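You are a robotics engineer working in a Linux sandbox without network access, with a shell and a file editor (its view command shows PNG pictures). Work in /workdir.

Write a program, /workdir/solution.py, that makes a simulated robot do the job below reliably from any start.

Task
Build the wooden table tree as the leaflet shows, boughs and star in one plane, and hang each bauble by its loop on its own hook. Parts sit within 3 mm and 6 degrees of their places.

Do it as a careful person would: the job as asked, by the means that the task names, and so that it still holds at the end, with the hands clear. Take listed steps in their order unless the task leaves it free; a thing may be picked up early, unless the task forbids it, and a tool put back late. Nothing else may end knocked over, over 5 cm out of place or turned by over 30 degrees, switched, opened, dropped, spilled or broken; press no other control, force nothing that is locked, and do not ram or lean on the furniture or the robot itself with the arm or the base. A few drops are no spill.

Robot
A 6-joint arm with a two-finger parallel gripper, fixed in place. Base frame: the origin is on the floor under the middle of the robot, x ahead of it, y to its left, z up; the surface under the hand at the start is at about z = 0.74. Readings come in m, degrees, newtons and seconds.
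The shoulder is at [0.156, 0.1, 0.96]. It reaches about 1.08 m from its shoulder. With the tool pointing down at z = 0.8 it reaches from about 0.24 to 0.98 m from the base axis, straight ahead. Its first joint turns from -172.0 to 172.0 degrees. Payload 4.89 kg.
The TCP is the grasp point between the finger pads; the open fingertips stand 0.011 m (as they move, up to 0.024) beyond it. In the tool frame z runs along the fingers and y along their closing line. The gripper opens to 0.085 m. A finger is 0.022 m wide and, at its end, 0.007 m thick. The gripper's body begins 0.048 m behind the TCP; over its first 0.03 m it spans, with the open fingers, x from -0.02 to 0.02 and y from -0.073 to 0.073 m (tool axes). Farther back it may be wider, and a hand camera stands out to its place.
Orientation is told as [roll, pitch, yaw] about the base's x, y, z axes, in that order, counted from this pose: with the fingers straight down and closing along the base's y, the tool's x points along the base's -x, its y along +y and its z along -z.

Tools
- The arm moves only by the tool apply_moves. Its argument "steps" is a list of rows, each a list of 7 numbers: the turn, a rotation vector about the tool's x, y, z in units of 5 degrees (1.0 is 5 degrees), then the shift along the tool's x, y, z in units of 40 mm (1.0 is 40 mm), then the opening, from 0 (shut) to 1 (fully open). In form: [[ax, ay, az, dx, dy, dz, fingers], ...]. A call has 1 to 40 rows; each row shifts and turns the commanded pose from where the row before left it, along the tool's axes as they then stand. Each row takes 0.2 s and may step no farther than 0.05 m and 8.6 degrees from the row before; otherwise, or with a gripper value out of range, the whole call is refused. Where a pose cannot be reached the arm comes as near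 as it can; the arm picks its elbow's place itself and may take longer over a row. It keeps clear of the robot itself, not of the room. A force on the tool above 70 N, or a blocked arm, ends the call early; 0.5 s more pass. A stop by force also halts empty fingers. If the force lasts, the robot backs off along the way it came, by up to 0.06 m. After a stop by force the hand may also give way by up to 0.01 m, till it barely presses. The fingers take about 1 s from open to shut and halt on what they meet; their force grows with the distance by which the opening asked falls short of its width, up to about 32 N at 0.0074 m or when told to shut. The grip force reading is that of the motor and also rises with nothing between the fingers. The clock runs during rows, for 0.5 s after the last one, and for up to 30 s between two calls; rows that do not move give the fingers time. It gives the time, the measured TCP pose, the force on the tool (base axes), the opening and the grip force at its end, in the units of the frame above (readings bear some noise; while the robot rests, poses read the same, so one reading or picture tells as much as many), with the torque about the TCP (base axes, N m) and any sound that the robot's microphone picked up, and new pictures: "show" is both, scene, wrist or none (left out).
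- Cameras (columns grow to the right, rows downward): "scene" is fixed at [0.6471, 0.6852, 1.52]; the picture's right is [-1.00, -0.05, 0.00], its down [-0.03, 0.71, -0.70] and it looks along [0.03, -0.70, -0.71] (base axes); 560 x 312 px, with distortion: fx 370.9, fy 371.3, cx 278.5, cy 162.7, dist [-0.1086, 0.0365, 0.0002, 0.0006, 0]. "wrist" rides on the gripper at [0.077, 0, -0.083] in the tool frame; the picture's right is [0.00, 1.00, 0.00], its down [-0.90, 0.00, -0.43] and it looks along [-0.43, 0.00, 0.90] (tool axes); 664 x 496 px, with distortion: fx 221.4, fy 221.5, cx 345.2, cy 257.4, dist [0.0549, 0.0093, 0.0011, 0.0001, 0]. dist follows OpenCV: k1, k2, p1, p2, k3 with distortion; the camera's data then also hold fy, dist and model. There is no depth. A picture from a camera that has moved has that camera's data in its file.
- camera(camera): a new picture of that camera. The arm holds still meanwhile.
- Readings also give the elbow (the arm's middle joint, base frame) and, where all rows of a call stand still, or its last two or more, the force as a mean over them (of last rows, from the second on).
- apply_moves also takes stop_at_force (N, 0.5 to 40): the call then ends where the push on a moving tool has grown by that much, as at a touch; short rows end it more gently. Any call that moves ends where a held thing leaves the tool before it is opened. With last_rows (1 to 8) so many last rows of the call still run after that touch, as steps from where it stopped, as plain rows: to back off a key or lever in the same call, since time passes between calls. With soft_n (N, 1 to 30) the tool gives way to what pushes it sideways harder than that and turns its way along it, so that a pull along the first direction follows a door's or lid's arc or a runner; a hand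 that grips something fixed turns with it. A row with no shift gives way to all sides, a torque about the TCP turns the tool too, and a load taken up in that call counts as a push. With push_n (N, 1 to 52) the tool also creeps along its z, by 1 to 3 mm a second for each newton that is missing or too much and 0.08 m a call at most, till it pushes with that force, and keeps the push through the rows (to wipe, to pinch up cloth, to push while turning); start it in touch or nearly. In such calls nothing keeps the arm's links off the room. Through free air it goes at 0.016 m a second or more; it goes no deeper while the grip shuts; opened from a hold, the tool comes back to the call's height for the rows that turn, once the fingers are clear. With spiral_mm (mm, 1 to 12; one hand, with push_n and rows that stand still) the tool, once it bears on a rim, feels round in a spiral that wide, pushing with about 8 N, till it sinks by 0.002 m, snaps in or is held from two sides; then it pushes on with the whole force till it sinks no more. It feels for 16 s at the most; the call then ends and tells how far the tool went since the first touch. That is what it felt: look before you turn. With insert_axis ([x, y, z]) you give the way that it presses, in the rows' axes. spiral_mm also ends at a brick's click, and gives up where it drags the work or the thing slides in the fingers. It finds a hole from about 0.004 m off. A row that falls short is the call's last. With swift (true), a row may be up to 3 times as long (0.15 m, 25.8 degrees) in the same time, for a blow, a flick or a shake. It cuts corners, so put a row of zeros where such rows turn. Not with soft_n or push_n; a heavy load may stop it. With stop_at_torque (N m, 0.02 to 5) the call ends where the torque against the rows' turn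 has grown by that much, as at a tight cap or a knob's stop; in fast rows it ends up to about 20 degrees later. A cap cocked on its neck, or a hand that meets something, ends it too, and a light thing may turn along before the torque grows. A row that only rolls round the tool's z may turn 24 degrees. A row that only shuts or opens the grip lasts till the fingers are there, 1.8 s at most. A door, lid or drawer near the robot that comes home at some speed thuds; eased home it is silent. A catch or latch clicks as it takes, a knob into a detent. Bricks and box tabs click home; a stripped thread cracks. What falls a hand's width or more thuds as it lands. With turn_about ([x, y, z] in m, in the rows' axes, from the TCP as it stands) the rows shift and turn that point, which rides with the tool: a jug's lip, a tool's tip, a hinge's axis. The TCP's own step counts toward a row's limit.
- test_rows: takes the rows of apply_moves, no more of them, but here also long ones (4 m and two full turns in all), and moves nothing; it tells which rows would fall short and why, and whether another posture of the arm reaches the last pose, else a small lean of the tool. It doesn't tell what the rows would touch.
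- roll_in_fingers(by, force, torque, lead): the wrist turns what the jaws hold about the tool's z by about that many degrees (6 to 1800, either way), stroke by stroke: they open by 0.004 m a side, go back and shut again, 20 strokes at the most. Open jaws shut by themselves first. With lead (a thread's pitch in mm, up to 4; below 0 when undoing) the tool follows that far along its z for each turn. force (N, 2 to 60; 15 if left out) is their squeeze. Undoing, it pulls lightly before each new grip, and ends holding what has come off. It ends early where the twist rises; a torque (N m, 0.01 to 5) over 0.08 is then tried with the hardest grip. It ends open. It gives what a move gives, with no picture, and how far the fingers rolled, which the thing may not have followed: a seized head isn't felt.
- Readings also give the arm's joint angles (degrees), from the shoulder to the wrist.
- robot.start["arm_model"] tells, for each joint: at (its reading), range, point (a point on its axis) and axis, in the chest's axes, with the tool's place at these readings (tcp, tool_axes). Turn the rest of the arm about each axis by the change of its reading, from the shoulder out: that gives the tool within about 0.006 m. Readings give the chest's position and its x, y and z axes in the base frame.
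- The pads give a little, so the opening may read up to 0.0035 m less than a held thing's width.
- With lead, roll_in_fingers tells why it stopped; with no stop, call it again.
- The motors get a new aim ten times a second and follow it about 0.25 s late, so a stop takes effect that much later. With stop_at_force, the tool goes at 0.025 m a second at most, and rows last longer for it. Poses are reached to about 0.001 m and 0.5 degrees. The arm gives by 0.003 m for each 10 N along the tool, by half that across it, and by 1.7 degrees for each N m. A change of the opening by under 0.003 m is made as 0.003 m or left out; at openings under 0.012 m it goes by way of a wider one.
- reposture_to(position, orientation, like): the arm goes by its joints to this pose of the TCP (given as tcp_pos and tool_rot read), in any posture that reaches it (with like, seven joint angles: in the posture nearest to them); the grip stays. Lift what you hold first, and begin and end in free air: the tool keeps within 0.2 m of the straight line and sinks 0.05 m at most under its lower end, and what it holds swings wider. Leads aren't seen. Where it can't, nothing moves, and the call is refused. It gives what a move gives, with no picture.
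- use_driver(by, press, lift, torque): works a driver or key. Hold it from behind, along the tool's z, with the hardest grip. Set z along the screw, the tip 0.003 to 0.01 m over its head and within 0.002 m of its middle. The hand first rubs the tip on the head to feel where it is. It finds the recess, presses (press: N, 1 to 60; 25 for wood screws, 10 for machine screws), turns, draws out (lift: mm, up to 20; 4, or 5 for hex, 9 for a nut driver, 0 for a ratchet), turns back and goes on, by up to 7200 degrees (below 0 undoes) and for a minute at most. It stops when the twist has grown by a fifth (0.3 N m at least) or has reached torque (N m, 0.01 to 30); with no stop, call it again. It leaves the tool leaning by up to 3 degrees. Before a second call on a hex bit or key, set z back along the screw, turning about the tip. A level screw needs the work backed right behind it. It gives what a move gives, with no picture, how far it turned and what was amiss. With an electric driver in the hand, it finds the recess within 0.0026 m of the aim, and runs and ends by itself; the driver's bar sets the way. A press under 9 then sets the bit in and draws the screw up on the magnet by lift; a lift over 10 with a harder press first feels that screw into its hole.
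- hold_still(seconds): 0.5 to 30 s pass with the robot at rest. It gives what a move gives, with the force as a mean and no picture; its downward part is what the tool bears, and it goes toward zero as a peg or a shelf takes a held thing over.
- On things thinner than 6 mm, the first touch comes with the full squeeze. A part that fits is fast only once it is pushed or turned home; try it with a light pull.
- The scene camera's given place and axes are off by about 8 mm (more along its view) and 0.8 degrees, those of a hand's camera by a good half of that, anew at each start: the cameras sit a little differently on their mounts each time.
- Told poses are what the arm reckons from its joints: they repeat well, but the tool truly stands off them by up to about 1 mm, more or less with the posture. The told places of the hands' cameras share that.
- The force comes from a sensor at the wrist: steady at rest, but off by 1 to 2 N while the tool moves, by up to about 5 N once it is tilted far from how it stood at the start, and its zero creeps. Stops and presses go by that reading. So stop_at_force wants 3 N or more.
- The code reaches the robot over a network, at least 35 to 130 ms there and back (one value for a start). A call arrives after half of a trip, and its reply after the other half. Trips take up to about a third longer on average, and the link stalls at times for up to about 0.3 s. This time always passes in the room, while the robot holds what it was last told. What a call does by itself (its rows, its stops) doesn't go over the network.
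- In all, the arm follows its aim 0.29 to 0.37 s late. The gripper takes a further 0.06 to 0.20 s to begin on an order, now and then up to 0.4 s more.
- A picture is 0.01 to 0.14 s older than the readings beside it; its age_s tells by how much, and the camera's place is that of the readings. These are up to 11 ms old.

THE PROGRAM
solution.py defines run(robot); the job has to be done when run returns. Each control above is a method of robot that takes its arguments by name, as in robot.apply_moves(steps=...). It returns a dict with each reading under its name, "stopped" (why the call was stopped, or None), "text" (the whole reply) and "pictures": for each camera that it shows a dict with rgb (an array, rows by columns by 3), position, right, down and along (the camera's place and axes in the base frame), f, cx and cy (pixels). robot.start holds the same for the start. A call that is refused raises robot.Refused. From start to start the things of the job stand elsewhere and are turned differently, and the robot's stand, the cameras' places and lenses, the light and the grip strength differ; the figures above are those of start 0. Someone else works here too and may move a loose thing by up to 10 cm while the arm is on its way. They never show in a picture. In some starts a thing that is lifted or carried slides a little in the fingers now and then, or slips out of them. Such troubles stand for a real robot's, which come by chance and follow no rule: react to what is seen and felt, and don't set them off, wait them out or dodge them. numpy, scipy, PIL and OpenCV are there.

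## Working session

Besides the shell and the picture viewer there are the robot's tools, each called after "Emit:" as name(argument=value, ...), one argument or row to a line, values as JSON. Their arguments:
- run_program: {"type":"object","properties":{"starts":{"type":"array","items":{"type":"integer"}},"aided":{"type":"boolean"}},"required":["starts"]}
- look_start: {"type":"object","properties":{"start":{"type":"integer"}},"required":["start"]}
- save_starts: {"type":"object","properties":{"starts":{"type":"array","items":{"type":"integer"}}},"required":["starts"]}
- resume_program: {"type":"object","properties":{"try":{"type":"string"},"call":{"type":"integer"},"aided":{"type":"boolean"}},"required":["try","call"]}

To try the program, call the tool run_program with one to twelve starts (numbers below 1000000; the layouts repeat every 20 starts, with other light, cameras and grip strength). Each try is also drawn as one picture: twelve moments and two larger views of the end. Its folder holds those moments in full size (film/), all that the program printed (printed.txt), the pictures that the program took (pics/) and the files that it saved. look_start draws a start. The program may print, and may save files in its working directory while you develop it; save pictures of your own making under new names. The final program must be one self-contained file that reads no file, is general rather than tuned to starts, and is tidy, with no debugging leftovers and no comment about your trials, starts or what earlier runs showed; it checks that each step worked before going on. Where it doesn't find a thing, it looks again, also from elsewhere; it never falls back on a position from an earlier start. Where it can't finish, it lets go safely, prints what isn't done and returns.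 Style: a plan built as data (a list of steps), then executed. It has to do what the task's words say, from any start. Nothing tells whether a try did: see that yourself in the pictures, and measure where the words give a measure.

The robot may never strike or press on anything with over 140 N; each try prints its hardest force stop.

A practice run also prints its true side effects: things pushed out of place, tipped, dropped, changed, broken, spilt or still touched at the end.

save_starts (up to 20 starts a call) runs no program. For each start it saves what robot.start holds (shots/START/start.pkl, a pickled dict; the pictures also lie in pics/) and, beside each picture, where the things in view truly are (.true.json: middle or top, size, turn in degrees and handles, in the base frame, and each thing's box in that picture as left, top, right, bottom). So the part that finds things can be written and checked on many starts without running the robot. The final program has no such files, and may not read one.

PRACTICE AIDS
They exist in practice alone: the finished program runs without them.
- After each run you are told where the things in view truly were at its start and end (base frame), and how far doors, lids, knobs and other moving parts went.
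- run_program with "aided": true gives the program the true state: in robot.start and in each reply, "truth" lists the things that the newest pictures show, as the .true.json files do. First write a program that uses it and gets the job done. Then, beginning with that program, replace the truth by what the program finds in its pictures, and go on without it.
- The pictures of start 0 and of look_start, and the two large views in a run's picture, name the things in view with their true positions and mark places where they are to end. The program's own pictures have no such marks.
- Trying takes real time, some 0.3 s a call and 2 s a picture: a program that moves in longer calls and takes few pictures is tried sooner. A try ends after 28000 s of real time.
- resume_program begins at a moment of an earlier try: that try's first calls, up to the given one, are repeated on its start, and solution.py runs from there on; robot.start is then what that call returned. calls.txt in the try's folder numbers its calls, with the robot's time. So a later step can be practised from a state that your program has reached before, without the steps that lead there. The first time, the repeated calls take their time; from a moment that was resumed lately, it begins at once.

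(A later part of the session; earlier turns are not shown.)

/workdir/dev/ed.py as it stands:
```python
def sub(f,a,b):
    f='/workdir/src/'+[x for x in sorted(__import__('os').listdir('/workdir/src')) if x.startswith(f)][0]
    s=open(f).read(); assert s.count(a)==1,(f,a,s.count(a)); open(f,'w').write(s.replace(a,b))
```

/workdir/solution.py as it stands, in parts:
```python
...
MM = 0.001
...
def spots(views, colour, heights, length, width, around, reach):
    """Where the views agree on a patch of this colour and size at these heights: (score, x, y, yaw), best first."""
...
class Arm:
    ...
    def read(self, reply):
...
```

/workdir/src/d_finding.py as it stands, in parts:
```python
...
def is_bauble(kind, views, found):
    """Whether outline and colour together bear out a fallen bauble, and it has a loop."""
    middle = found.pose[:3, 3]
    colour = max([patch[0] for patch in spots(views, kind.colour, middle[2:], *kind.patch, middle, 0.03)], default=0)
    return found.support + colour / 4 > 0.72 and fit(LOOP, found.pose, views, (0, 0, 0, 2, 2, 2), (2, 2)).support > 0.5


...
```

```bash
cd /workdir && python - <<'EOF'
exec(open('dev/ed.py').read())
sub('d_f', '''    colour = max([patch[0] for patch in spots(views, kind.colour, middle[2:], *kind.patch, middle, 0.03)], default=0)
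''', '''    patches = spots(views, kind.colour, middle[2:], *kind.patch, middle, 0.03)
    colour = max([score for score, x, y, _ in patches if math.dist((x, y), middle[:2]) < 8 * MM], default=0)
''')
EOF
cat dev/inject4.py; cat src/*.py dev/harness.py dev/inject4.py > solution.py; python -c "import solution"; cat src/e_room.py
```

```text
# ---- experiment: lay baubles back on purpose (also from too high), or drop them at the lift
import random as _rnd
_did=set(); _hang=Job.hang
def _hq(self,step):
    if step.part in _did: return _hang(self,step)
    _did.add(step.part); r=_rnd.random()
    if r<.55:
        back=self.way_back(step.part); lift=_rnd.choice((2,6,10,12))
        above,down=(stage@inverse(self.load[1]) for stage in self.line_up(back))
        self.arm.go(above,stride=.02); self.arm.feel(shifted(down,(lift-2)*MM*Z),stride=.003)
        self.let_go(back); _t(f'@@ laid {step.part} from {lift} mm'); raise Trouble(f'(laid {step.part} from {lift} mm)')
    if r<.75:
        self.arm.go(shifted(self.arm.pose,-_rnd.uniform(.015,.03)*Z)); self.arm.fingers(.036); self.arm.fingers(0.0); _t(f'@@ dropped {step.part}'); raise Trouble(f'(dropped {step.part})')
    return _hang(self,step)
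Job.hang=_hq


# ---------------------------------------------------------------- where the arm can go

SHOULDER = np.array([0.06, 0.0, 0.96])  # on the first joint's axis
UPPER_ARM, FOREARM, SIDE_STEP, WRIST_LINK, HAND_LENGTH = 0.425, 0.392, 0.134, 0.1, 0.242
JOINT_LOW = np.array([-108, -90, 11, -63, 22, -171])  # the first keeps the arm off the stand's mast
JOINT_HIGH = np.array([168, 110, 155, 245, 145, 171])
JOINT_SPARE = np.array([0.5, 2, 3, 3, 3, 8])  # what a plan leaves for corrections
ELBOW_AT_MAST = (20, -13)  # it meets the mast with the first joint above and the second below these
FOREARM_AT_MAST = (-105.2, 0, 130)  # with the first joint below this, and the second below or the third above these
WRIST_NEAREST = 0.26  # to the first joint's axis
LINK_SIZES = np.array([(62, 62, 260), (52, 60, 52), (52, 52, 70)]) * MM
CLUTTER = 0.11  # how high the things stand that the job has no use for
ROOMY = 0.03  # gaps wider than this are not worked out
FINE = 0.004  # poses this far apart along a way cannot have a hook between them


def bearing(place):
    return azimuth(place - SHOULDER)


def posture(poses):
    """For each tool pose: the joint angles, and the poses of the forearm and the two wrist housings."""
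    x, y, z, place = np.moveaxis(poses[:, :3], 2, 0)
    wrist = place - HAND_LENGTH * z - SHOULDER
    swing = np.arctan2(wrist[:, 1], wrist[:, 0]) - np.arcsin(np.minimum(SIDE_STEP / norm(wrist[:, :2]), 1))
    out = np.c_[np.cos(swing), np.sin(swing), 0 * swing]
    side = np.cross(Z, out)
    link = unit(np.cross(z, side))
    end = wrist - WRIST_LINK * link - SIDE_STEP * side
    bend = np.arccos(np.clip((norm(end) ** 2 - UPPER_ARM ** 2 - FOREARM ** 2) / (2 * UPPER_ARM * FOREARM), -1, 1))
    lift = (np.arctan2(np.sum(end * out, 1), end[:, 2])
            - np.arctan2(FOREARM * np.sin(bend), UPPER_ARM + FOREARM * np.cos(bend)))
    elbow = UPPER_ARM * (np.sin(lift)[:, None] * out + np.cos(lift)[:, None] * Z)
    joints = np.c_[swing, lift, bend, lift + bend - np.arctan2(-link[:, 2], np.sum(link * out, 1)),
                   np.arccos(np.sum(z * side, 1)), np.arctan2(np.sum(y * link, 1), -np.sum(x * link, 1))]
    links = np.tile(np.eye(4), (len(poses), 3, 1, 1))
    for i, (middle, along) in enumerate((((elbow + end) / 2, unit(end - elbow)),
                                         (end + 0.09 * side, link), (end + SIDE_STEP * side, link))):
        links[:, i, :3] = np.stack([np.cross(side, along), side, along, SHOULDER + middle], 2)
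    return np.degrees(joints), links


def separation(A, a, B, b):
    """A lower bound for the gaps between pairs of boxes with these poses and half sizes."""
    u, v = A[:, :3, :3], B[:, :3, :3]
    rows_u, rows_v = u.swapaxes(1, 2), v.swapaxes(1, 2)
    crossed = np.cross(rows_u[:, :, None], rows_v[:, None]).reshape(-1, 9, 3)
    axes = np.concatenate([rows_u, rows_v, unit(crossed)], 1)
    between_middles = np.abs(axes @ (A - B)[:, :3, 3:])
    return (between_middles - np.abs(axes @ u) @ a[..., None] - np.abs(axes @ v) @ b[..., None]).max((1, 2))


class Room:
    """Tells how near the arm, the hand and its load come to a list of (shape, pose) pairs."""

    def __init__(self, things, spare=0.0):
        self.low, self.high = JOINT_LOW + spare * JOINT_SPARE, JOINT_HIGH - spare * JOINT_SPARE
        self.boxes = np.array([T @ box for shape, T in things for box, _ in shape.bulk])
        self.sizes = np.array([size for shape, _ in things for _, size in shape.bulk])

    def gaps(self, poses, gap, load=None):
        """The narrowest gap at each tool pose; below zero where the arm cannot take it."""
        return self.all_gaps(poses, gap, load).min(1)

    def leeway(self, poses):
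        """What the joints have to spare at each tool pose, counting a degree as a gap of 0.01."""
        joints, _ = posture(poses)
        elbow, forearm = (joints[:, :2] - ELBOW_AT_MAST).T, (joints[:, :3] - FOREARM_AT_MAST).T
        off_mast = np.maximum(-elbow[0], elbow[1]), np.maximum(forearm[0], np.minimum(forearm[1], -forearm[2]))
        angles = np.column_stack([joints - self.low, self.high - joints, *off_mast])
        wrists = norm((poses[:, :3, 3] - HAND_LENGTH * poses[:, :3, 2] - SHOULDER)[:, :2])
        return np.minimum(angles.min(1) * 0.01, wrists - WRIST_NEAREST)

    def all_gaps(self, poses, gap, load):
        """A row for each tool pose: the gap to each box of the things, and last the joints' leeway."""
        poses = np.array(poses)
        _, links = posture(poses)
        bulk = hand_shape(round(gap, 3)).bulk + ([(load[1] @ box, size) for box, size in load[0].bulk] if load else [])
        boxes = np.concatenate([links, poses[:, None] @ np.array([box for box, _ in bulk])], 1)
        sizes = np.r_[LINK_SIZES, [size for _, size in bulk]]
        offsets = np.einsum("pmoi,oij->pmoj", boxes[:, :, None, :3, 3] - self.boxes[:, :3, 3], self.boxes[:, :3, :3])
        rough = norm(np.maximum(np.abs(offsets) - self.sizes, 0)) - norm(sizes)[:, None]
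        p, m, o = np.nonzero(rough < ROOMY)
        gaps = np.full((len(poses), len(self.boxes)), ROOMY)
        np.minimum.at(gaps, (p, o), separation(boxes[p, m], sizes[m], self.boxes[o], self.sizes[o]))
        return np.c_[gaps, self.leeway(poses)]


def line(A, B, stride=0.02, turn=6.0):
    """Poses from A straight to B, turning the way round that the wrist allows."""
    joints, _ = posture(np.array([A, B]))
    swivel = np.diff(joints[:, 0] - joints[:, 5])[0]
    distance, angle = apart(A, B)
    swivel *= angle > 45 or abs(swivel) > 180
    rest = turn_of(upright((0, 0, 0), -swivel) @ B @ inverse(A))
    count = max(1, math.ceil(max(distance / stride, (abs(swivel) + norm(rest)) / turn)))
    shares = np.arange(1, count + 1)[:, None] / count
    poses = np.tile(A, (count, 1, 1))
    turns = Rotation.from_rotvec(shares * swivel * Z, degrees=True) * Rotation.from_rotvec(shares * rest, degrees=True)
    poses[:, :3, :3] = turns.as_matrix() @ A[:3, :3]
    poses[:, :3, 3] += shares * (B - A)[:3, 3]
    return poses


def path(*stops, stride=0.02):
    return np.concatenate([stops[:1]] + [line(A, B, stride) for A, B in zip(stops, stops[1:])])


def backed_off(tool):
    return tool @ pose((0, 0, -0.06))


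def waypoints(end):
    """Poses by way of which to get to or from a pose, each with whether it is close to being straight above it."""
    outward = (end[:3, 3] - SHOULDER) * (1, 1, 0)
    halfway_out = shifted(end, 0.55 * unit(outward) - outward)
    bases = [end, backed_off(end)] + [shifted(end, 0.05 * heading(yaw_of(end) + turn)) for turn in (0, 90, 180, 270)]
    bases += [shifted(end, -0.5 * max(norm(outward) - 0.5, 0.1) * unit(outward))]
    bases += [upright(SHOULDER, turn) @ pose(-SHOULDER) @ halfway_out for turn in (0, -25, 25)]
    return [(shifted(base, (z - base[2, 3]) * Z), norm((base - end)[:2, 3]) < 0.07) for base in bases
            for z in [base[2, 3]] + [z for z in (0.91, 0.96, 1.03, 1.1, 1.17) if z > base[2, 3] + 0.02]]


def route(things, start, goal, gap, load):
    """The stops of a short and roomy way between two tool poses, or None.

    Low down it only rises from the start and sinks to the goal, since not all on the table is known.
    """
    room = Room([(TABLETOP, pose((0, 0, TABLE + CLUTTER)))] + things)
    nodes, columns = [start, goal], [0, 1]
    for column, end in enumerate((start, goal)):
        for node, above in waypoints(end)[1:]:
            nodes.append(node)
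            columns.append(column if above else None)
    gaps, places = room.all_gaps(nodes, gap, load), np.array(nodes)[:, :3, 3]
    gaps[np.not_equal(columns, None), 0] = ROOMY
    usable = np.flatnonzero(np.all(gaps > np.minimum(gaps[:2].min(0), 4 * MM) - MM, 1))

    def tightness(i, j, stride=0.02):
        """The detour that it is worth to avoid this leg. It may be close to what its start or goal is close to."""
        poses = line(nodes[i], nodes[j], stride)
        away = np.maximum(norm(poses[:, None, :3, 3] - places[:2]) - 0.06, 0)
        wanted = np.min(gaps[:2] - MM + 0.1 * away[..., None], 1)
        distance, angle = apart(nodes[i], nodes[j])
        low = columns[i] == columns[j] is not None or (distance < 0.12 and angle < 20 and j == 1)
        found, wanted = room.all_gaps(poses, gap, load)[:, int(low):], wanted[:, int(low):]
        if np.any(found < np.minimum(wanted, 4 * MM)):
            return math.inf
        if stride > FINE and found[:, :-1].min() < stride:
            return tightness(i, j, FINE)
        return 30 * max(np.max(np.minimum(wanted, 0.025) - found), 0)

    queue, reached = [(0.0, 0.0, True, [0])], set()
    while queue and gaps[1].min() > 0:
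        estimate, length, checked, way = heapq.heappop(queue)
        if way[-1] in reached:
            continue
        if not checked:
            extra = tightness(*way[-2:])
            if extra < math.inf:
                heapq.heappush(queue, (estimate + extra, length + extra, True, way))
        elif way[-1] == 1:
            return [nodes[i] for i in way[1:]]
        else:
            reached.add(way[-1])
            for i in usable:
                further = length + 0.03 + norm(places[i] - places[way[-1]])
                heapq.heappush(queue, (further + 1.3 * norm(places[i] - places[1]), further, False, way + [i]))
    return None
```

Emit:
run_program(
  starts=[262,265,253,274],
  aided=true,
)

```text
start 262: the program ran to its end; ended at 773 s after 251 calls; force stops 0; side effects: none; picture: runs/051_start262/film.png
truly, at the start (base frame, m): round tree foot middle [0.62, -0.054, 0.758], turned -74.0 degrees; stepped tree trunk middle [0.805, 0.011, 0.878], turned -133.0 degrees; tree star middle [0.564, -0.31, 0.802], turned -135.0 degrees; long fir bough middle [0.856, 0.173, 0.757], turned -51.0 degrees; looped red bauble middle [0.459, -0.164, 0.785], turned -135.0 degrees; looped red bauble middle [0.416, -0.207, 0.785], turned -135.0 degrees; medium fir bough middle [0.77, 0.167, 0.757], turned -45.0 degrees; looped silver bauble middle [0.498, -0.204, 0.785], turned -135.0 degrees; looped silver bauble middle [0.456, -0.246, 0.785], turned -135.0 degrees; short fir bough middle [0.662, 0.164, 0.757], turned -59.0 degrees; looped blue bauble middle [0.538, -0.243, 0.785], turned -135.0 degrees; looped blue bauble middle [0.496, -0.286, 0.785], turned -135.0 degrees; dimpled bauble board middle [0.498, -0.245, 0.753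], turned -135.0 degrees; tree leaflet middle [0.796, -0.29, 0.873], turned -135.0 degrees; trunk holder block middle [0.805, 0.011, 0.755], turned -133.0 degrees
truly, at the end (base frame, m): round tree foot middle [0.619, -0.054, 0.758], turned -74.0 degrees; stepped tree trunk middle [0.619, -0.054, 0.879], turned -164.0 degrees; tree star middle [0.619, -0.054, 1.026], turned 107.0 degrees; long fir bough middle [0.62, -0.054, 0.845], turned -74.0 degrees; looped red bauble middle [0.586, 0.066, 0.81], turned 106.0 degrees; looped red bauble middle [0.654, -0.173, 0.81], turned 106.0 degrees; medium fir bough middle [0.619, -0.054, 0.909], turned -74.0 degrees; looped silver bauble middle [0.594, 0.035, 0.874], turned 104.0 degrees; looped silver bauble middle [0.645, -0.143, 0.874], turned -76.0 degrees; short fir bough middle [0.619, -0.054, 0.973], turned -74.0 degrees; looped blue bauble middle [0.603, 0.005, 0.938], turned 105.0 degrees; looped blue bauble middle [0.636, -0.113, 0.938], turned -72.0 degrees; dimpled bauble board middle [0.498, -0.246, 0.753], turned -135.0 degrees; tree leaflet middle [0.796, -0.29, 0.873], turned -135.0 degrees; trunk holder block middle [0.805, 0.011, 0.755], turned -133.0 degrees
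Setback: (dropped red bauble 2).
Setback: (laid silver bauble 1 from 12 mm).
Setback: (laid silver bauble 2 from 12 mm).
Setback: (laid blue bauble 2 from 6 mm).
The tree is built and its baubles hang.

start 265: the program ran to its end; ended at 1064 s after 287 calls; force stops 0; side effects: none; picture: runs/051_start265/film.png
truly, at the start (base frame, m): round tree foot middle [0.33, -0.472, 0.758], turned 138.0 degrees; stepped tree trunk middle [0.524, -0.571, 0.878], turned -151.0 degrees; tree star middle [0.132, -0.665, 0.802], turned -173.0 degrees; long fir bough middle [0.723, -0.547, 0.757], turned -113.0 degrees; looped red bauble middle [0.14, -0.486, 0.785], turned -173.0 degrees; looped red bauble middle [0.08, -0.493, 0.785], turned -173.0 degrees; medium fir bough middle [0.63, -0.469, 0.757], turned -90.0 degrees; looped silver bauble middle [0.147, -0.542, 0.785], turned -173.0 degrees; looped silver bauble middle [0.087, -0.549, 0.785], turned -173.0 degrees; short fir bough middle [0.533, -0.404, 0.757], turned 72.0 degrees; looped blue bauble middle [0.154, -0.597, 0.785], turned -173.0 degrees; looped blue bauble middle [0.094, -0.605, 0.785], turned -173.0 degrees
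truly, at the end (base frame, m): round tree foot middle [0.33, -0.472, 0.758], turned 138.0 degrees; stepped tree trunk middle [0.33, -0.472, 0.879], turned -132.0 degrees; tree star middle [0.33, -0.472, 1.026], turned -42.0 degrees; long fir bough middle [0.33, -0.472, 0.845], turned -42.0 degrees; looped red bauble middle [0.14, -0.487, 0.785], turned -174.0 degrees; looped red bauble middle [0.422, -0.556, 0.81], turned 141.0 degrees; medium fir bough middle [0.33, -0.472, 0.909], turned -42.0 degrees; looped silver bauble middle [0.262, -0.41, 0.874], turned 134.0 degrees; looped silver bauble middle [0.398, -0.535, 0.874], turned 136.0 degrees; short fir bough middle [0.33, -0.472, 0.973], turned 138.0 degrees; looped blue bauble middle [0.285, -0.431, 0.938], turned 135.0 degrees; looped blue bauble middle [0.375, -0.513, 0.938], turned 139.0 degrees; trunk holder block middle [0.524, -0.571, 0.755], turned -151.0 degrees
Setback: (dropped red bauble 1).
Setback: the red bauble 1 cannot be reached where it seems to be.
Setback: the red bauble 1 cannot be reached where it seems to be.
Setback: the red bauble 1 cannot be reached where it seems to be.
Setback: the red bauble 1 cannot be reached where it seems to be.
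Setback: the red bauble 1 cannot be reached where it seems to be.
Setback: the red bauble 1 cannot be reached where it seems to be.
Setback: the red bauble 1 cannot be reached where it seems to be.
Setback: (dropped silver bauble 1).
Setback: (laid silver bauble 2 from 6 mm).
Setback: (laid blue bauble 2 from 12 mm).
Not done: red bauble 1

start 253: the program ran to its end; ended at 1424 s after 368 calls; force stops 0; side effects: none; picture: runs/051_start253/film.png
truly, at the start (base frame, m): round tree foot middle [0.273, -0.503, 0.758], turned -162.0 degrees; stepped tree trunk middle [0.474, -0.698, 0.878], turned -168.0 degrees; tree star middle [0.054, -0.553, 0.802], turned 180.0 degrees; long fir bough middle [0.577, -0.542, 0.757], turned 97.0 degrees; looped red bauble middle [0.084, -0.376, 0.785], turned 180.0 degrees; looped red bauble middle [0.024, -0.376, 0.785], turned 180.0 degrees; medium fir bough middle [0.506, -0.512, 0.757], turned -95.0 degrees; looped silver bauble middle [0.084, -0.432, 0.785], turned 180.0 degrees; looped silver bauble middle [0.024, -0.432, 0.785], turned 180.0 degrees; short fir bough middle [0.424, -0.469, 0.757], turned -102.0 degrees; looped blue bauble middle [0.084, -0.488, 0.785], turned 180.0 degrees; looped blue bauble middle [0.024, -0.488, 0.785], turned 180.0 degrees; dimpled bauble board middle [0.054, -0.461, 0.753], turned 180.0 degrees
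truly, at the end (base frame, m): round tree foot middle [0.273, -0.504, 0.758], turned -162.0 degrees; stepped tree trunk middle [0.273, -0.504, 0.879], turned -163.0 degrees; tree star middle [0.272, -0.504, 1.026], turned 16.0 degrees; long fir bough middle [0.273, -0.504, 0.845], turned -163.0 degrees; looped red bauble middle [0.153, -0.539, 0.81], turned 17.0 degrees; looped red bauble middle [-0.067, -0.398, 0.75], turned 56.0 degrees; medium fir bough middle [0.273, -0.504, 0.909], turned 16.0 degrees; looped silver bauble middle [0.183, -0.529, 0.874], turned 15.0 degrees; looped silver bauble middle [0.362, -0.478, 0.874], turned -162.0 degrees; short fir bough middle [0.272, -0.504, 0.973], turned 17.0 degrees; looped blue bauble middle [0.214, -0.521, 0.938], turned 19.0 degrees; looped blue bauble middle [0.33, -0.486, 0.938], turned -162.0 degrees; dimpled bauble board middle [0.054, -0.463, 0.753], turned 180.0 degrees; tree leaflet middle [0.167, -0.782, 0.873], turned 177.0 degrees
Setback: (laid red bauble 1 from 10 mm).
Setback: the red bauble 1 cannot be reached where it seems to be.
Setback: the red bauble 1 cannot be reached where it seems to be.
Setback: (dropped red bauble 2).
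Setback: the red bauble 2 cannot be reached where it seems to be.
Setback: the red bauble 2 cannot be reached where it seems to be.
Setback: the red bauble 2 cannot be reached where it seems to be.
Setback: the red bauble 2 cannot be reached where it seems to be.
Setback: the red bauble 2 cannot be reached where it seems to be.
Setback: the red bauble 2 cannot be reached where it seems to be.
Setback: the red bauble 2 cannot be reached where it seems to be.
Setback: (dropped silver bauble 1).
Setback: (laid silver bauble 2 from 6 mm).
Not done: red bauble 2

start 274: the program ran to its end; ended at 930 s after 293 calls; force stops 0; side effects: none; picture: runs/051_start274/film.png
truly, at the start (base frame, m): round tree foot middle [0.586, -0.226, 0.758], turned -111.0 degrees; stepped tree trunk middle [0.835, -0.094, 0.878], turned -132.0 degrees; tree star middle [0.428, -0.386, 0.802], turned -134.0 degrees; long fir bough middle [0.841, 0.131, 0.757], turned -34.0 degrees; looped red bauble middle [0.322, -0.241, 0.785], turned -134.0 degrees; looped red bauble middle [0.28, -0.284, 0.785], turned -134.0 degrees; medium fir bough middle [0.717, 0.094, 0.757], turned 115.0 degrees; looped silver bauble middle [0.362, -0.28, 0.785], turned -134.0 degrees; looped silver bauble middle [0.32, -0.323, 0.785], turned -134.0 degrees; short fir bough middle [0.655, -0.083, 0.757], turned -43.0 degrees; looped blue bauble middle [0.402, -0.319, 0.785], turned -134.0 degrees; looped blue bauble middle [0.36, -0.362, 0.785], turned -134.0 degrees
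truly, at the end (base frame, m): round tree foot middle [0.586, -0.227, 0.758], turned -112.0 degrees; stepped tree trunk middle [0.586, -0.227, 0.879], turned -112.0 degrees; tree star middle [0.586, -0.227, 1.026], turned -113.0 degrees; long fir bough middle [0.586, -0.227, 0.845], turned -112.0 degrees; looped red bauble middle [0.634, -0.111, 0.81], turned 67.0 degrees; looped red bauble middle [0.539, -0.342, 0.81], turned -110.0 degrees; medium fir bough middle [0.586, -0.227, 0.909], turned 67.0 degrees; looped silver bauble middle [0.621, -0.141, 0.874], turned 69.0 degrees; looped silver bauble middle [0.55, -0.312, 0.874], turned 68.0 degrees; short fir bough middle [0.586, -0.227, 0.973], turned -113.0 degrees; looped blue bauble middle [0.61, -0.171, 0.938], turned 66.0 degrees; looped blue bauble middle [0.562, -0.282, 0.938], turned 67.0 degrees; dimpled bauble board middle [0.361, -0.322, 0.753], turned -134.0 degrees; tree leaflet middle [0.761, -0.397, 0.873], turned -135.0 degrees
Setback: (laid red bauble 1 from 10 mm).
Setback: (dropped red bauble 2).
Setback: (laid silver bauble 1 from 6 mm).
Setback: (laid silver bauble 2 from 12 mm).
Setback: (laid blue bauble 1 from 12 mm).
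Setback: (laid blue bauble 2 from 2 mm).
The tree is built and its baubles hang.
```

```bash
cd /workdir && ls runs/051_start265; grep -n "@@\|Trouble" runs/051_start265/trace.txt | head -20; awk '/@@ dropped red bauble 1/{f=1} f{print; n++} n>45{exit}' runs/051_start265/trace.txt | cut -c1-220
```

```text
calls.txt
film
film.png
fits.pkl
log.pkl
pics
printed.txt
solution.py
trace.txt
243:@@ dropped red bauble 1
448:@@ dropped silver bauble 1
527:@@ laid silver bauble 2 from 6 mm
644:@@ laid blue bauble 2 from 12 mm
@@ dropped red bauble 1
    #119 t=346.1 3r  [ 138.5 -485.8  817.6] F[-1.3, 1.4, 0.1] gap 0.0151   
== set_down red bauble 1 after #119
    #120 t=347.2 20r {'stop_at_force': 3.5} [ 138.5 -485.8  817.5] F[-1.1, 1.6, 0.6] gap 0.0151 stopped in row 2: the force on the tool changed by as much as was asked; the commanded pose now lies on the row's line, as f
    #121 t=348.7 2r  [ 138.5 -485.8  817.5] F[-1.2, 1.4, 0.2] gap 0.0423   
== seek red bauble 1 after #121
    #122 t=355.3 28r {'show': 'wrist'} [ 118.5 -510.8  873.1] F[-0.4, 0.4, 1.1] gap 0.042   
    #123 t=358.9 14r {'show': 'wrist'} [ 141.9 -492.5  878.8] F[-0.5, 2.3, 0.8] gap 0.042   
    #124 t=362.9 15r {'show': 'wrist'} [ 169.9 -502.3  873.1] F[-0.6, 1.9, 0.9] gap 0.042   
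  fit61 BALL v3 sup 0.83 moved [ 0.35  0.38 -1.03] [0. 0. 0.] -> [ 140.53 -485.71  773.97] yaw -172.78 up [0. 0.]
  fit62 BAUBLE v3 sup 0.71 moved [0.02 0.01 0.04] [1.4  0.27 1.93] -> [ 140.51 -485.71  774.02] yaw -164.84 up [-3.32 12.85]
  fit63 LOOP v3 sup 0.50 moved [0. 0. 0.] [ 0.02 -0.    0.03] -> [ 140.51 -485.71  774.02] yaw -164.81 up [-3.32 12.88]
== find_fallen red bauble 1 after #124
    #125 t=374.7 21r {'show': 'wrist'} [ 188.8 -430.3 1014.9] F[0.2, -0.1, 0.7] gap 0.0423   
    #126 t=377.4 10r {'show': 'wrist'} [ 140.8 -485.6 1024.9] F[-0.2, 1.4, 0.5] gap 0.0423   
    #127 t=380.0 9r {'show': 'wrist'} [ 141.1 -486.  1024.2] F[-0.6, 1.7, 0.3] gap 0.0423   
  sightings ['[ 141.93 -484.44  766.  ] yaw 0.00 up [0. 0.]', '[ 249.93 -421.44  766.  ] yaw 0.00 up [0. 0.]'] 1.0s
    #128 t=385.4 18r {'show': 'wrist'} [ 121.4 -509.8  863.8] F[-0.6, 0.4, 1.2] gap 0.042   
    #129 t=389.6 16r {'show': 'wrist'} [ 142.5 -491.4  870.2] F[-0.4, 2.3, 0.8] gap 0.042   
    #130 t=393.7 16r {'show': 'wrist'} [ 170.7 -501.   864.2] F[-0.8, 1.8, 0.5] gap 0.042   
  sightings ['[ 140.93 -482.44  766.  ] yaw 0.00 up [0. 0.]'] 1.8s
  fit64 BALL v3 sup 0.73 moved [-0.27  0.69  1.23] [0. 0. 0.] -> [ 140.66 -485.75  774.23] yaw 0.00 up [0. 0.]
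  fit65 BAUBLE v3 sup 0.65 moved [ 0.   -0.03  0.06] [ 2.95 -0.68  1.2 ] -> [ 140.66 -485.71  774.29] yaw -172.99 up [-0.9  14.77]
  fit66 BALL v3 sup 0.00 moved [0. 0. 0.] [0. 0. 0.] -> [ 128.93 -494.44  743.  ] yaw 0.00 up [0. 0.]
  fit67 BAUBLE v3 sup 0.64 moved [ 0.06 -0.31 -0.08] [ 3.41  0.47 -0.45] -> [ 129.02 -494.18  742.83] yaw 127.31 up [38.36  2.74]
  fit68 LOOP v3 sup 0.49 moved [-0.  0.  0.] [ 0.02 -0.01  0.03] -> [ 140.66 -485.71  774.29] yaw -172.96 up [-0.9  14.79]
    #131 t=411.7 20r {'show': 'wrist'} [ 293.  -333.7  959.5] F[-0.3, 0.9, 0.9] gap 0.0423   
    #132 t=414.5 10r {'show': 'wrist'} [ 231.3 -382.   977.2] F[-0.7, 2.4, 0.9] gap 0.0423   
    #133 t=417.1 9r {'show': 'wrist'} [ 207.4 -409.1  978.3] F[-0.8, 3.4, 0.4] gap 0.0423   
  sightings [] 1.0s
== find_fallen red bauble 1 after #133
    #134 t=422.3 17r {'show': 'wrist'} [ 356.6 -402.  1015.6] F[-0.7, 0.7, 1.1] gap 0.0423   
    #135 t=425.5 12r {'show': 'wrist'} [ 293.6 -407.3 1014.7] F[-0.4, 3.0, 0.2] gap 0.0423   
    #136 t=428.7 12r {'show': 'wrist'} [ 259.7 -458.4 1014.6] F[-0.7, 2.8, -0.2] gap 0.0423   
  sightings ['[ 145.84 -478.67  766.  ] yaw 0.00 up [0. 0.]'] 0.9s
    #137 t=435.5 25r {'show': 'wrist'} [ 124.6 -503.8  865.2] F[0.3, 0.1, 0.4] gap 0.042   
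    #138 t=439.6 16r {'show': 'wrist'} [ 146.7 -486.   869.7] F[-0.1, 2.0, 0.6] gap 0.042   
    #139 t=443.9 17r {'show': 'wrist'} [ 174.6 -494.5  864. ] F[-0.2, 1.2, 0.6] gap 0.042   
  sightings ['[ 138.84 -482.67  766.  ] yaw 0.00 up [0. 0.]'] 0.9s
  fit69 BALL v3 sup 0.72 moved [-0.32 -1.07 -2.57] [0. 0. 0.] -> [ 140.52 -485.74  774.43] yaw 0.00 up [0. 0.]
  fit70 BAUBLE v3 sup 0.70 moved [-0.04  0.04 -0.1 ] [-2.63 -0.71  1.18] -> [ 140.57 -485.8   774.34] yaw -172.97 up [-0.24  9.36]
  fit71 BALL v3 sup 0.00 moved [0. 0. 0.] [0. 0. 0.] -> [ 126.84 -494.67  743.  ] yaw 0.00 up [0. 0.]
  fit72 BAUBLE v3 sup 0.69 moved [ 0.14 -0.22  0.04] [ 2.4   1.65 -0.3 ] -> [ 126.92 -494.42  742.99] yaw 128.14 up [37.19  2.87]
  fit73 LOOP v3 sup 0.59 moved [0. 0. 0.] [-0.02  0.01  0.04] -> [ 140.57 -485.8   774.34] yaw -172.94 up [-0.24  9.34]
  way hang red bauble 1 None 0.8s
  way lay red bauble 1 None 1.4s
```

```bash
cd /workdir && cat dev/harness.py | head -80; cat dev/tools.py | head -70
```

```text
import pickle as _pickle, time as _time, traceback as _tb
np.set_printoptions(precision=2,suppress=True,linewidth=200)
_trace=open('trace.txt','w')
def _t(*a): print(*a,file=_trace,flush=True)
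def _sp(T): return f"{np.round(T[:3,3]*1000,2)} yaw {yaw_of(T):.2f} up {np.round(np.degrees(T[:2,2]),2)}"
class _Spy:
    def __init__(s,robot): s._r=robot; s.log=[dict(robot.start,call='start',n=0)]; s.start=robot.start; s.Refused=robot.Refused; s.n=0; s.seen={}; s.fits=[]
    def __getattr__(s,name):
        f=getattr(s._r,name)
        def call(**kw):
            r=f(**kw); s.n+=1
            s.log.append(dict(r,call=name,n=s.n,args={k:v for k,v in kw.items()}))
            opts={k:v for k,v in kw.items() if k!='steps'}
            if name=='apply_moves': _t(f"    #{s.n} t={r['time']} {len(kw['steps'])}r {opts or ''} {np.round(np.array(r['tcp_pos'])*1000,1)} F{r['contact_force']} gap {r['finger_gap']} {r['stopped'] or ''} {[v for k,v in r.items() if k.startswith('out of reach')] or ''} {r.get('sound') or ''}")
            return r
        return call
_names={id(v):k for k,v in globals().items() if isinstance(v,Shape)}; _names.update({id(k.shape):n for n,k in KINDS.items() if 'bough' in n})
_fit=fit; _depth=[0]
def fit(shape,T,views,slack,*a,**k):
    f=_fit(shape,T,views,slack,*a,**k)
    if not _depth[0]:
        D=inverse(T)@f.pose; _t(f"  fit{len(SPY.fits)} {_names.get(id(shape))} v{len(views)} sup {f.support:.2f} moved {D[:3,3]*1000} {turn_of(D)} -> {_sp(f.pose)}")
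        SPY.fits.append(dict(shape=_names.get(id(shape)),T=T,slack=slack,a=a,k=k,pose=f.pose,support=f.support,views=[(v.n,v.camera,[(_names.get(id(s)),P) for s,P in v.blockers[1:]]) for v in views]))
    return f
_bf=best_fit
def best_fit(shape,starts,views,slack,*a,merit=lambda f:f.support,**k):
    starts=list(starts); _depth[0]+=1
    try: fs=[fit(shape,T,views,slack,*a,**k) for T in starts]
    finally: _depth[0]-=1
    return fit(shape,starts[int(np.argmax([merit(f) for f in fs]))],views,slack,*a,**k)
_vi=View.__init__
def _vinit(self,*a,**k): _vi(self,*a,**k); self.n=SPY.n
View.__init__=_vinit
def _quiet(f):
    def g(*a,**k):
        _depth[0]+=1; t=_time.time()
        try: r=f(*a,**k)
        finally: _depth[0]-=1
        _t(f"  {f.__name__} {_names.get(id(getattr(a[0],'shape',None)),'')} {'None' if r is None else _sp(r) if isinstance(r,np.ndarray) else ''} {_time.time()-t:.1f}s"); return r
    return g
find,find_board,find_leaflet=_quiet(find),_quiet(find_board),_quiet(find_leaflet)
_bw=best_way
def best_way(step,things,holds):
    t=_time.time(); r=_bw(step,things,holds)
    if _depth[0]: return r
    _t(f"  way {step.action} {step.part} {'None' if r is None else f'cost {r[0]:.2f} lean {180-tilt_of(r[1].tool):.0f} grip {r[1].tool[:3,3]*1000} att {turn_of(r[2])}'} {_time.time()-t:.1f}s"); return r
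def _traced(cls,name):
    f=getattr(cls,name)
    def g(self,*a,**k):
        _t(f"== {name} {getattr(a[0],'part',a[0] if isinstance(a[0],str) else '') if a else ''} after #{SPY.n}")
        try: return f(self,*a,**k)
        except Trouble as e: _t(f"!! {name}: {e}"); raise
    setattr(cls,name,g)
for _n in ('survey','take','seat','hang','let_go','lay','seek','follow','find_fallen','fallen_since','set_down'):
    if hasattr(Job,_n): _traced(Job,_n)
_cp=Job.choose_plane
def _cpq(self):
    _depth[0]+=1
    try: _cp(self)
    finally: _depth[0]-=1
Job.choose_plane=_cpq
_cl=Job.check_load
def _clq(self,name,*views):
    h=self.load[1]; r=_cl(self,name,*views); D=inverse(h)@self.load[1]; _t(f"  load {'SLID' if abs(D[2,3])>.002 else ''} {D[:3,3]*1000} {turn_of(D)}"); return r
Job.check_load=_clq
_run=run
def run(robot):
    spy=_Spy(robot); globals()['SPY']=spy; t=_time.time()
    try: _run(spy)
    except Exception: _t(_tb.format_exc()); raise
    finally:
        _pickle.dump(spy.log,open('log.pkl','wb')); _pickle.dump(spy.fits,open('fits.pkl','wb')); _t(f'real {_time.time()-t:.0f}s cpu {_time.process_time():.0f}s')
_sg=sightings
def sightings(*a,**k):
    t=_time.time(); r=_sg(*a,**k); _t('  sightings',[_sp(T) for T in r[:4]],f'{_time.time()-t:.1f}s'); return r
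_ji=Job.__init__
def _jinit(self,robot): _ji(self,robot); globals()['JOB']=self
Job.__init__=_jinit
_mv=Arm.move
import sys,pickle,glob,os,json
sys.path.insert(0,'/workdir/dev')
for f in sorted(glob.glob('/workdir/src/*.py')): exec(compile(open(f).read(),f,'exec'),globals())
np.set_printoptions(precision=2,suppress=True,linewidth=180)
def tool_of(r):
    T=pose(r['tcp_pos']); T[:3,:3]=Rotation.from_euler('xyz',r['tool_rot'],degrees=True).as_matrix()@np.diag([-1.,1,-1]); return T
def loadviews(run,mount):
    return [View(r['pictures']['wrist'],mount,tool_of(r),r['finger_gap']) for r in pickle.load(open(f'/workdir/runs/{run}/log.pkl','rb')) if isinstance(r,dict) and r.get('pictures') and 'wrist' in r['pictures']]
def draw(view,items,sc=3,crop=True,pad=25,size=None,hand=False):
    im=np.ascontiguousarray(view.image.astype(np.uint8)[...,::-1]); im=(255*(im/255.)**0.8).astype(np.uint8)
    im=cv2.resize(im,None,fx=sc,fy=sc,interpolation=cv2.INTER_CUBIC); allp=[]
    for shape,T in items:
        idx,px,n,w=marks_in_sight(view,shape.seen_from(carry(inverse(T),view.eye)),T); allp.append(px)
        for p in px: cv2.circle(im,tuple(np.round(((p+.5)*sc-.5)*16).astype(int)),16,(255,0,255),-1,cv2.LINE_AA,4)
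    if hand:
        s,T=view.blockers[0]
        for c in s.corners:
            P=carry(T,c); P=np.concatenate([a+(b-a)*np.linspace(0,1,12)[:,None] for a in P for b in P]); P=P[(P-view.eye)@view.camera[:3,2]>0.01]
            cv2.polylines(im,[cv2.convexHull((view.project(P)*sc).astype(np.int32))],True,(0,255,255),1)
    if crop and allp and len(np.concatenate(allp)):
        p=np.concatenate(allp); c=(p.min(0)+p.max(0))/2; h=(p.max(0)-p.min(0)).max()/2+pad
        im=cv2.getRectSubPix(im,(int(2*h*sc),int(2*h*sc)),tuple(float(x) for x in c*sc))
    if size: im=cv2.resize(im,(size,int(size*im.shape[0]/im.shape[1])),interpolation=cv2.INTER_AREA)
    return im
def sheet(ims,cols,out='/workdir/v/a.png'):
    H=max(i.shape[0] for i in ims);W=max(i.shape[1] for i in ims)
    ims=[cv2.copyMakeBorder(i,0,H-i.shape[0],0,W-i.shape[1],0) for i in ims]
    while len(ims)%cols: ims.append(ims[0]*0)
    cv2.imwrite(out,np.vstack([np.hstack(ims[i:i+cols]) for i in range(0,len(ims),cols)]))
def sp(T): return f"{np.round(T[:3,3]*1000,2)} yaw {yaw_of(T):.2f} up {np.round(np.degrees(T[:2,2]),2)}"
def survey_run(n): return [os.path.basename(p) for p in glob.glob(f'/workdir/runs/00[789]_start{n}')][0]
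def survey(n,mount=None): return loadviews(survey_run(n),mount)
def truths(n):
    out={}
    for r in pickle.load(open(f'/workdir/runs/{survey_run(n)}/log.pkl','rb')):
        for t in r.get('truth',[]): out[t['name'],tuple(t['centre'])]=t
    return list(out.values())
def true_of(ts,name): return [t for t in ts if name in t['name']]
SHAPES={k:v for k,v in list(globals().items()) if isinstance(v,Shape)}; SHAPES.update({n:k.shape for n,k in KINDS.items() if 'bough' in n})
_logs={}
def runlog(run):
    if run not in _logs: _logs[run]=(pickle.load(open(f'/workdir/runs/{run}/log.pkl','rb')),pickle.load(open(f'/workdir/runs/{run}/fits.pkl','rb')))
    return _logs[run]
def fitviews(run,i):
    L,F=runlog(run); f=F[i]; V=[]
    for n,cam,bl in f['views']:
        r=L[n]; v=View(r['pictures']['wrist'],None,tool_of(r),r['finger_gap']); v.camera=cam; v.n=n; V.append(v.behind(*[(SHAPES[s],P) for s,P in bl if s]))
    return f,V
```

```bash
cd /workdir && awk '/@@ dropped red bauble 1/{f=1} f{n++} n>45 && n<110{print}' runs/051_start265/trace.txt | grep -v "^    #" | cut -c1-200 | head -50; sed -n 215,243p runs/051_start265/trace.txt | cut -c1-200; cat dev/show.py
```

```text
  way lay red bauble 1 None 1.4s
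== take red bauble 1 after #139
  way lay red bauble 1 None 1.1s
!! take: the red bauble 1 cannot be reached where it seems to be
== seek red bauble 1 after #139
  fit74 BALL v3 sup 0.76 moved [ 0.24  0.38 -0.9 ] [0. 0. 0.] -> [ 140.64 -485.69  774.1 ] yaw -172.78 up [0. 0.]
  fit75 BAUBLE v3 sup 0.68 moved [-0.01  0.02 -0.08] [ 1.85 -0.87  0.  ] -> [ 140.65 -485.72  774.02] yaw -178.97 up [ 0.58 13.73]
  fit76 LOOP v3 sup 0.57 moved [ 0. -0.  0.] [0.05 0.01 0.01] -> [ 140.65 -485.72  774.02] yaw -178.96 up [ 0.56 13.78]
  way hang red bauble 1 None 0.8s
  way lay red bauble 1 None 1.4s
== take red bauble 1 after #142
  way lay red bauble 1 None 1.2s
!! take: the red bauble 1 cannot be reached where it seems to be
== seek red bauble 1 after #142
  fit77 BALL v3 sup 0.76 moved [ 0.29  0.25 -0.48] [0. 0. 0.] -> [ 140.57 -485.56  774.52] yaw -172.78 up [0. 0.]
  fit78 BAUBLE v3 sup 0.67 moved [ 0.04  0.01 -0.09] [-6.48  1.34  4.9 ] -> [ 140.6  -485.53  774.44] yaw 6.27 up [ 1.17 -5.44]
  fit79 LOOP v3 sup 0.56 moved [0. 0. 0.] [-0.22 -0.04  0.14] -> [ 140.6  -485.53  774.44] yaw 6.40 up [ 1.11 -5.23]
  way hang red bauble 1 None 0.8s
  way lay red bauble 1 None 1.3s
== take red bauble 1 after #145
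  way lay red bauble 1 None 1.2s
!! take: the red bauble 1 cannot be reached where it seems to be
== seek red bauble 1 after #145
  fit80 BALL v3 sup 0.82 moved [ 0.29  0.29 -1.05] [0. 0. 0.] -> [ 140.58 -485.61  773.95] yaw -172.78 up [0. 0.]
  fit81 BAUBLE v3 sup 0.72 moved [ 0.   -0.02  0.05] [ 1.45 -0.41  2.19] -> [ 140.56 -485.58  774.  ] yaw -164.74 up [-2.68 13.07]
  fit82 LOOP v3 sup 0.56 moved [0. 0. 0.] [-0.01 -0.    0.06] -> [ 140.56 -485.58  774.  ] yaw -164.68 up [-2.67 13.06]
  way hang red bauble 1 None 0.8s
  way lay red bauble 1 None 1.3s
== take red bauble 1 after #148
  way lay red bauble 1 None 1.1s
!! take: the red bauble 1 cannot be reached where it seems to be
== seek red bauble 1 after #148
  fit83 BALL v3 sup 0.81 moved [ 0.33  0.33 -1.19] [0. 0. 0.] -> [ 140.54 -485.65  773.81] yaw -172.78 up [0. 0.]
  fit84 BAUBLE v3 sup 0.72 moved [-0.01  0.01 -0.08] [ 1.64 -1.07  1.46] -> [ 140.55 -485.68  773.73] yaw -177.59 up [ 0.76 13.54]
  fit85 LOOP v3 sup 0.56 moved [0. 0. 0.] [ 0.04 -0.02  0.05] -> [ 140.55 -485.68  773.73] yaw -177.55 up [ 0.78 13.58]
  way hang red bauble 1 None 0.8s
  way lay red bauble 1 None 1.3s
== take red bauble 1 after #151
  way lay red bauble 1 None 1.5s
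!! take: the red bauble 1 cannot be reached where it seems to be
== seek red bauble 1 after #151
  fit86 BALL v3 sup 0.82 moved [ 0.32  0.34 -1.05] [0. 0. 0.] -> [ 140.55 -485.66  773.95] yaw -172.78 up [0. 0.]
  fit87 BAUBLE v3 sup 0.73 moved [ 0.02 -0.01 -0.05] [-2.92  3.58  2.47] -> [ 140.53 -485.65  773.9 ] yaw 168.49 up [6.12 4.13]
  fit88 LOOP v3 sup 0.40 moved [-0.  0.  0.] [-0.04  0.09  0.08] -> [ 140.53 -485.65  773.9 ] yaw 168.58 up [6.03 4.12]
== find_fallen red bauble 1 after #154
  sightings ['[ 141.55 -481.68  766.  ] yaw 0.00 up [0. 0.]', '[ 252.55 -418.68  766.  ] yaw 0.00 up [0. 0.]'] 0.9s
    #103 t=309.4 10r {'stop_at_force': 5.0} [ 331.7 -472.3 1060.8] F[-0.7, 2.5, 0.2] gap 0.014   
    #104 t=310.8 3r {'stop_at_force': 5.0} [ 331.7 -472.6 1050.8] F[-0.5, 2.4, 0.1] gap 0.014   
    #105 t=313.2 7r {'stop_at_force': 7.5} [ 331.7 -472.5 1046.7] F[-0.4, 2.3, 1.4] gap 0.014 stopped in row 7: the force on the tool changed by as much as was asked; the commanded pose now lies on th
    #106 t=314.6 3r {'show': 'wrist'} [ 331.7 -472.5 1046.7] F[-0.5, 2.6, 1.0] gap 0.014   
  fit54 STAR v1 sup 0.87 moved [-0.12 -0.18  0.07] [-0.34  0.11  0.1 ] -> [20.81  0.42 52.9 ] yaw 179.55 up [-19.03  -0.32]
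  fit55 STAR v1 sup 0.89 moved [-0.53 -0.19  0.09] [-0.38  0.6   0.21] -> [21.19  0.41 52.74] yaw 179.42 up [-19.48  -0.27]
  load  [-0.12 -0.18  0.07] [-0.34  0.11  0.1 ]
== let_go star after #106
    #107 t=316.8 2r  [ 331.7 -472.5 1046.7] F[-0.7, 2.1, 0.6] gap 0.0344   
    #108 t=319.1 8r {'show': 'wrist'} [ 316.9 -458.9 1103.5] F[-0.4, 2.2, 0.2] gap 0.0344   
    #109 t=322.7 14r {'show': 'wrist'} [ 339.7 -459.7 1177.4] F[0.2, 0.3, 1.1] gap 0.0344   
    #110 t=327.3 19r {'show': 'wrist'} [ 317.  -472.4 1178.5] F[-1.0, 2.8, -0.4] gap 0.0344   
  fit56 TRUNK v2 sup 0.76 moved [0.08 0.25 0.  ] [ 0.04 -0.1  -0.  ] -> [ 330.44 -470.76  745.73] yaw 138.05 up [ 0.   -0.18]
  fit57 STAR v2 sup 0.78 moved [ 0.28 -0.02 -0.88] [-0.15 -0.37 -0.87] -> [ 330.65 -471.22  989.02] yaw -42.58 up [-0.08  0.02]
  way hang red bauble 1 cost 0.59 lean 20 grip [ 1.93  0.   18.08] att [0. 0. 0.] 0.1s
== take red bauble 1 after #110
  way hang red bauble 1 cost 0.59 lean 20 grip [ 1.93  0.   18.08] att [0. 0. 0.] 0.1s
    #111 t=331.8 16r {'show': 'wrist'} [ 133.9 -454.1  843.5] F[-0.8, 1.7, -0.1] gap 0.0423   
    #112 t=333.2 3r {'show': 'wrist'} [ 138.9 -485.   845. ] F[-0.9, 2.4, -0.2] gap 0.0423   
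  fit58 BAUBLE v2 sup 0.89 moved [ 0.12  0.2  -0.44] [-0.18 -0.23  0.02] -> [ 140.73 -485.5   775.56] yaw -172.76 up [ 0.25 -0.15]
    #113 t=337.0 15r {'stop_at_force': 3.5, 'show': 'wrist'} [ 138.5 -485.7  793.1] F[-0.6, 2.0, 0.9] gap 0.0423   
  fit59 BAUBLE v1 sup 0.64 moved [-0.43  0.12  0.03] [-0.78  0.07 -0.01] -> [ 141.18 -485.56  775.59] yaw -172.77 up [ 0.28 -0.93]
  fit60 BAUBLE v3 sup 0.80 moved [-0.22  0.05 -0.14] [0.04 0.11 0.01] -> [ 140.96 -485.52  775.42] yaw -172.75 up [ 0.13 -0.13]
    #114 t=338.7 2r  [ 138.5 -485.7  793.3] F[-0.8, 1.9, 1.1] gap 0.0277   
    #115 t=340.7 6r  [ 138.6 -485.6  842.2] F[-0.8, 1.7, -0.5] gap 0.0277   
    #116 t=341.7 1r  [ 138.5 -485.9  817.5] F[-1.4, 1.5, -0.1] gap 0.0277   
    #117 t=343.0 2r  [ 138.5 -485.8  817.6] F[-1.3, 1.5, 0.3] gap 0.0361   
    #118 t=344.8 2r  [ 138.5 -485.8  817.6] F[-1.3, 1.2, 0.1] gap 0.0151   
@@ dropped red bauble 1
exec(open('/workdir/dev/tools.py').read())
# show.py size cols run:fit[:view] ...   (size<0: whole picture)
size,cols=int(sys.argv[1]),int(sys.argv[2]); ims=[]; run=None
for a in sys.argv[3:]:
    p=a.split(':')
    if '_' in p[0]: run=p.pop(0)
    f,V=fitviews(run,int(p[0]))
    for v in (V if len(p)<2 else [V[int(p[1])]]):
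        im=np.ascontiguousarray(draw(v,[(SHAPES[f['shape']],f['pose'])],sc=4 if size>0 else 2,crop=size>0,size=abs(size))[::-1,::-1]); cv2.putText(im,f"{p[0]} #{v.n} {f['support']:.2f}",(3,14),0,0.5,(255,255,0),1); ims.append(im)
sheet(ims,cols)
```

```bash
cd /workdir && python dev/show.py 330 3 051_start265:62 75 58 && grep -n "BALL_SUNK\|BOARD_HEIGHT" src/b_shapes.py | head; sed -n 95,201p src/b_shapes.py
```

```text
112:BOARD_HEIGHT, BALL_RADIUS, BALL_SUNK = 26 * MM, 14 * MM, 4 * MM
        whole.solids += [planes @ inverse(T) for planes in shape.solids]
    return whole


def resting(shape, T, level):
    """The pose moved up or down till the shape rests at a level."""
    lowest = min(carry(T, shape.points)[:, 2].min(), T[2, 3] - shape.ball if shape.ball else math.inf)
    return shifted(T, (level - lowest) * Z)


BEVEL = 0.3  # mm by which broken edges make a wooden part look narrower
FOOT_HEIGHT, FOOT_FLOOR = 36 * MM, 6 * MM
TRUNK_STEPS = ((20, 0, 82), (16, 82, 146), (12, 146, 210), (8, 210, 266))  # width, from, to in mm
TRUNK_HEIGHT, HOLDER_HEIGHT, HOLDER_FLOOR = 266 * MM, 30 * MM, 5 * MM
BOUGH_HEIGHT, BOUGH_WIDTH = 34 * MM, 24 * MM
STAR_SPAN, STAR_ARMS = 56.6 * MM, 52.4 * MM  # across the tips of its arms, and how high they are
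HOOK = ((0, 7.0), (12.5, 4.0), (23.5, 10.0))  # root, dip and tip in mm: out from the bough's end, and up
BOARD_HEIGHT, BALL_RADIUS, BALL_SUNK = 26 * MM, 14 * MM, 4 * MM
LOOP_HEIGHT, LOOP_RADIUS = 24.8 * MM, 7.5 * MM
PACKING = [(colour, x * MM, y * MM) for colour, y in (("red", -85), ("silver", -29), ("blue", 27)) for x in (-30, 30)]
PACKING += [("gold", 0.0, 92 * MM)]  # what stands where on the board


def circle(radius, count, first=0.0, last=360.0):
    angles = np.radians(np.linspace(first, last, count, endpoint=False))
    return radius * np.c_[np.cos(angles), np.sin(angles)]


def foot_shape(with_rim):
    shape = Shape().square(20.5, 36.3, spacing=1.5).solid([(x, y, z) for x, y in circle(82, 24) for z in (0, 35.4)])
    for turn in (0, 45, 90, 135):
        shape.block((-85, 85), (-35, 35), (0, 36), (0, 0, turn))
    if with_rim:
        rim = circle(83.4, 90)
        shape.marks(np.c_[rim, np.full(90, 35.5)], np.c_[-rim[:, 1], rim[:, 0], np.zeros(90)])
    return shape


def trunk_shape():
    shape = Shape()
    for width, low, high in TRUNK_STEPS:
        shape.box(width - BEVEL, width - BEVEL, low, high, spacing=2.5)
    return shape.square(20 - BEVEL, 0)


def bough_shape(half, hole):
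    right = [(half, 0), (half, 11), (0.6 * half, 15.3), (16, 34)]
    outline = right + [(-x, z) for x, z in right[::-1]]
    shape = Shape().slab(outline, [(0, 1, 2, 5, 6, 7), (2, 3, 4, 5)], 24 - BEVEL, (0, 1, 3, 4, 6, 7))
    for side in (-1, 1):
        shape.line(*[(side * (half + out), 0, up) for out, up in HOOK], radius=1.2)
    for reach, top in ((half, 15), (0.6 * half, 24), (0.3 * half + 8, 34)):
        shape.block((-reach, reach), (-12, 12), (0, top))
    return shape.block((-half - 25, half + 25), (-1.5, 1.5), (3, 11)).square(hole, 34, spacing=1.5)


def star_shape():
    left = [(-7.5, 53.6), (-28.3, 52.4), (-12.4, 39.3), (-17.4, 19.5), (-8, 25.3), (-8, 0)]
    outline = [(0, 72.7)] + left + [(-x, z) for x, z in left[::-1]]
    pieces = [(12, 0, 1), (1, 2, 3), (10, 11, 12), (3, 4, 5), (8, 9, 10), (5, 6, 7, 8), (1, 3, 5, 8, 10, 12)]
    shape = Shape().slab(outline, pieces, 14, (0, 1, 2, 4, 6, 7, 9, 11, 12))
    return shape.block((-8, 8), (-7, 7), (0, 73)).block((-29, 29), (-7, 7), (19, 54))


def bauble_shape(with_outline):
    """The loop stands in the plane of y and z."""
    loop = circle(LOOP_RADIUS / MM, 30, -55, 245)
    ball = [(x * math.cos(t), y * math.cos(t), 13.8 * math.sin(t))
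            for x, y in circle(13.8, 10) for t in np.radians([-80, -50, -17, 17, 50, 80])]
    flat = np.zeros(len(loop))
    shape = Shape(BALL_RADIUS * with_outline).solid(ball)
    shape.block((-13, 13), (-13, 13), (-13, 13)).block((-2, 2), (-8, 8), (13, 33))
    return shape.marks(np.c_[flat, loop] + (0, 0, LOOP_HEIGHT / MM), np.c_[flat, -loop[:, 1], loop[:, 0]], radius=0.7)


def finger_reach(gap):
    """How far the fingertips stand beyond the TCP at an opening."""
    return (math.sqrt(57.0 ** 2 - (gap / MM / 2 - 5) ** 2) - 32) * MM


@functools.cache
def hand_shape(gap):
    """The gripper with its camera in the tool frame, a little stouter than it is."""
    shape, pad, tip = Shape(), gap / MM / 2, finger_reach(gap) / MM
    for side in (-1, 1):
        shape.solid([(x, side * y, z) for x in (-12, 12) for y, z in
                     ((pad - 0.5, tip + 1), (pad + 9, tip + 1), (pad + 14, tip - 38), (pad - 0.5, tip - 38))])
        shape.solid([(x, side * y, z) for x in (-20, 20) for y, z in
                     ((pad - 0.5, tip - 38), (pad + 34, tip - 44), (75, -80), (5, -80))])
        for half, thick, span in ((11, 9, (tip - 19, tip)), (11, 15, (tip - 40, tip - 19)), (20, 34, (-80, tip - 40))):
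            shape.block((-half, half), (side * pad, side * (pad + thick)), span)
    shape.solid(list(itertools.product((-21, 21), (-40, 40), (-80, -56))))
    shape.solid(list(itertools.product((-38, 38), (-45, 45), (-150, -72))))
    shape.block((-21, 21), (-60, 60), (-95, -48)).block((-42, 42), (-45, 45), (-310, -73))
    return shape.block((-62, 0), (-21, 21), (-129, -73)).block((0, 103), (-22, 22), (-120, -73))


FOOT, FOOT_HOLE = foot_shape(True), foot_shape(False)
BAUBLE, LOOP, BALL = bauble_shape(True), bauble_shape(False), Shape(BALL_RADIUS)
TRUNK, STAR = trunk_shape(), star_shape()
HOLDER = Shape().box(80, 80, 0, 30, spacing=4)
BOARD = Shape().box(116, 250, 0, 26, spacing=6)
TABLETOP = Shape().block((-2000, 2000), (-2000, 2000), (-100, 0))
LEAFLET_LEAN = 30  # it leans back along its y from its front edge, with the wall behind it
LEAFLET = (Shape().block((-225, 225), (-8, 40), (0, 316), (-LEAFLET_LEAN, 0, 0))
           .block((-225, 225), (0, 200), (0, 20)).block((-1000, 1000), (215, 400), (0, 1500))
           .solid([(x, y, z) for x in (-225, 225) for y, z in ((-5, 0), (155, 280), (200, 0))]))
```

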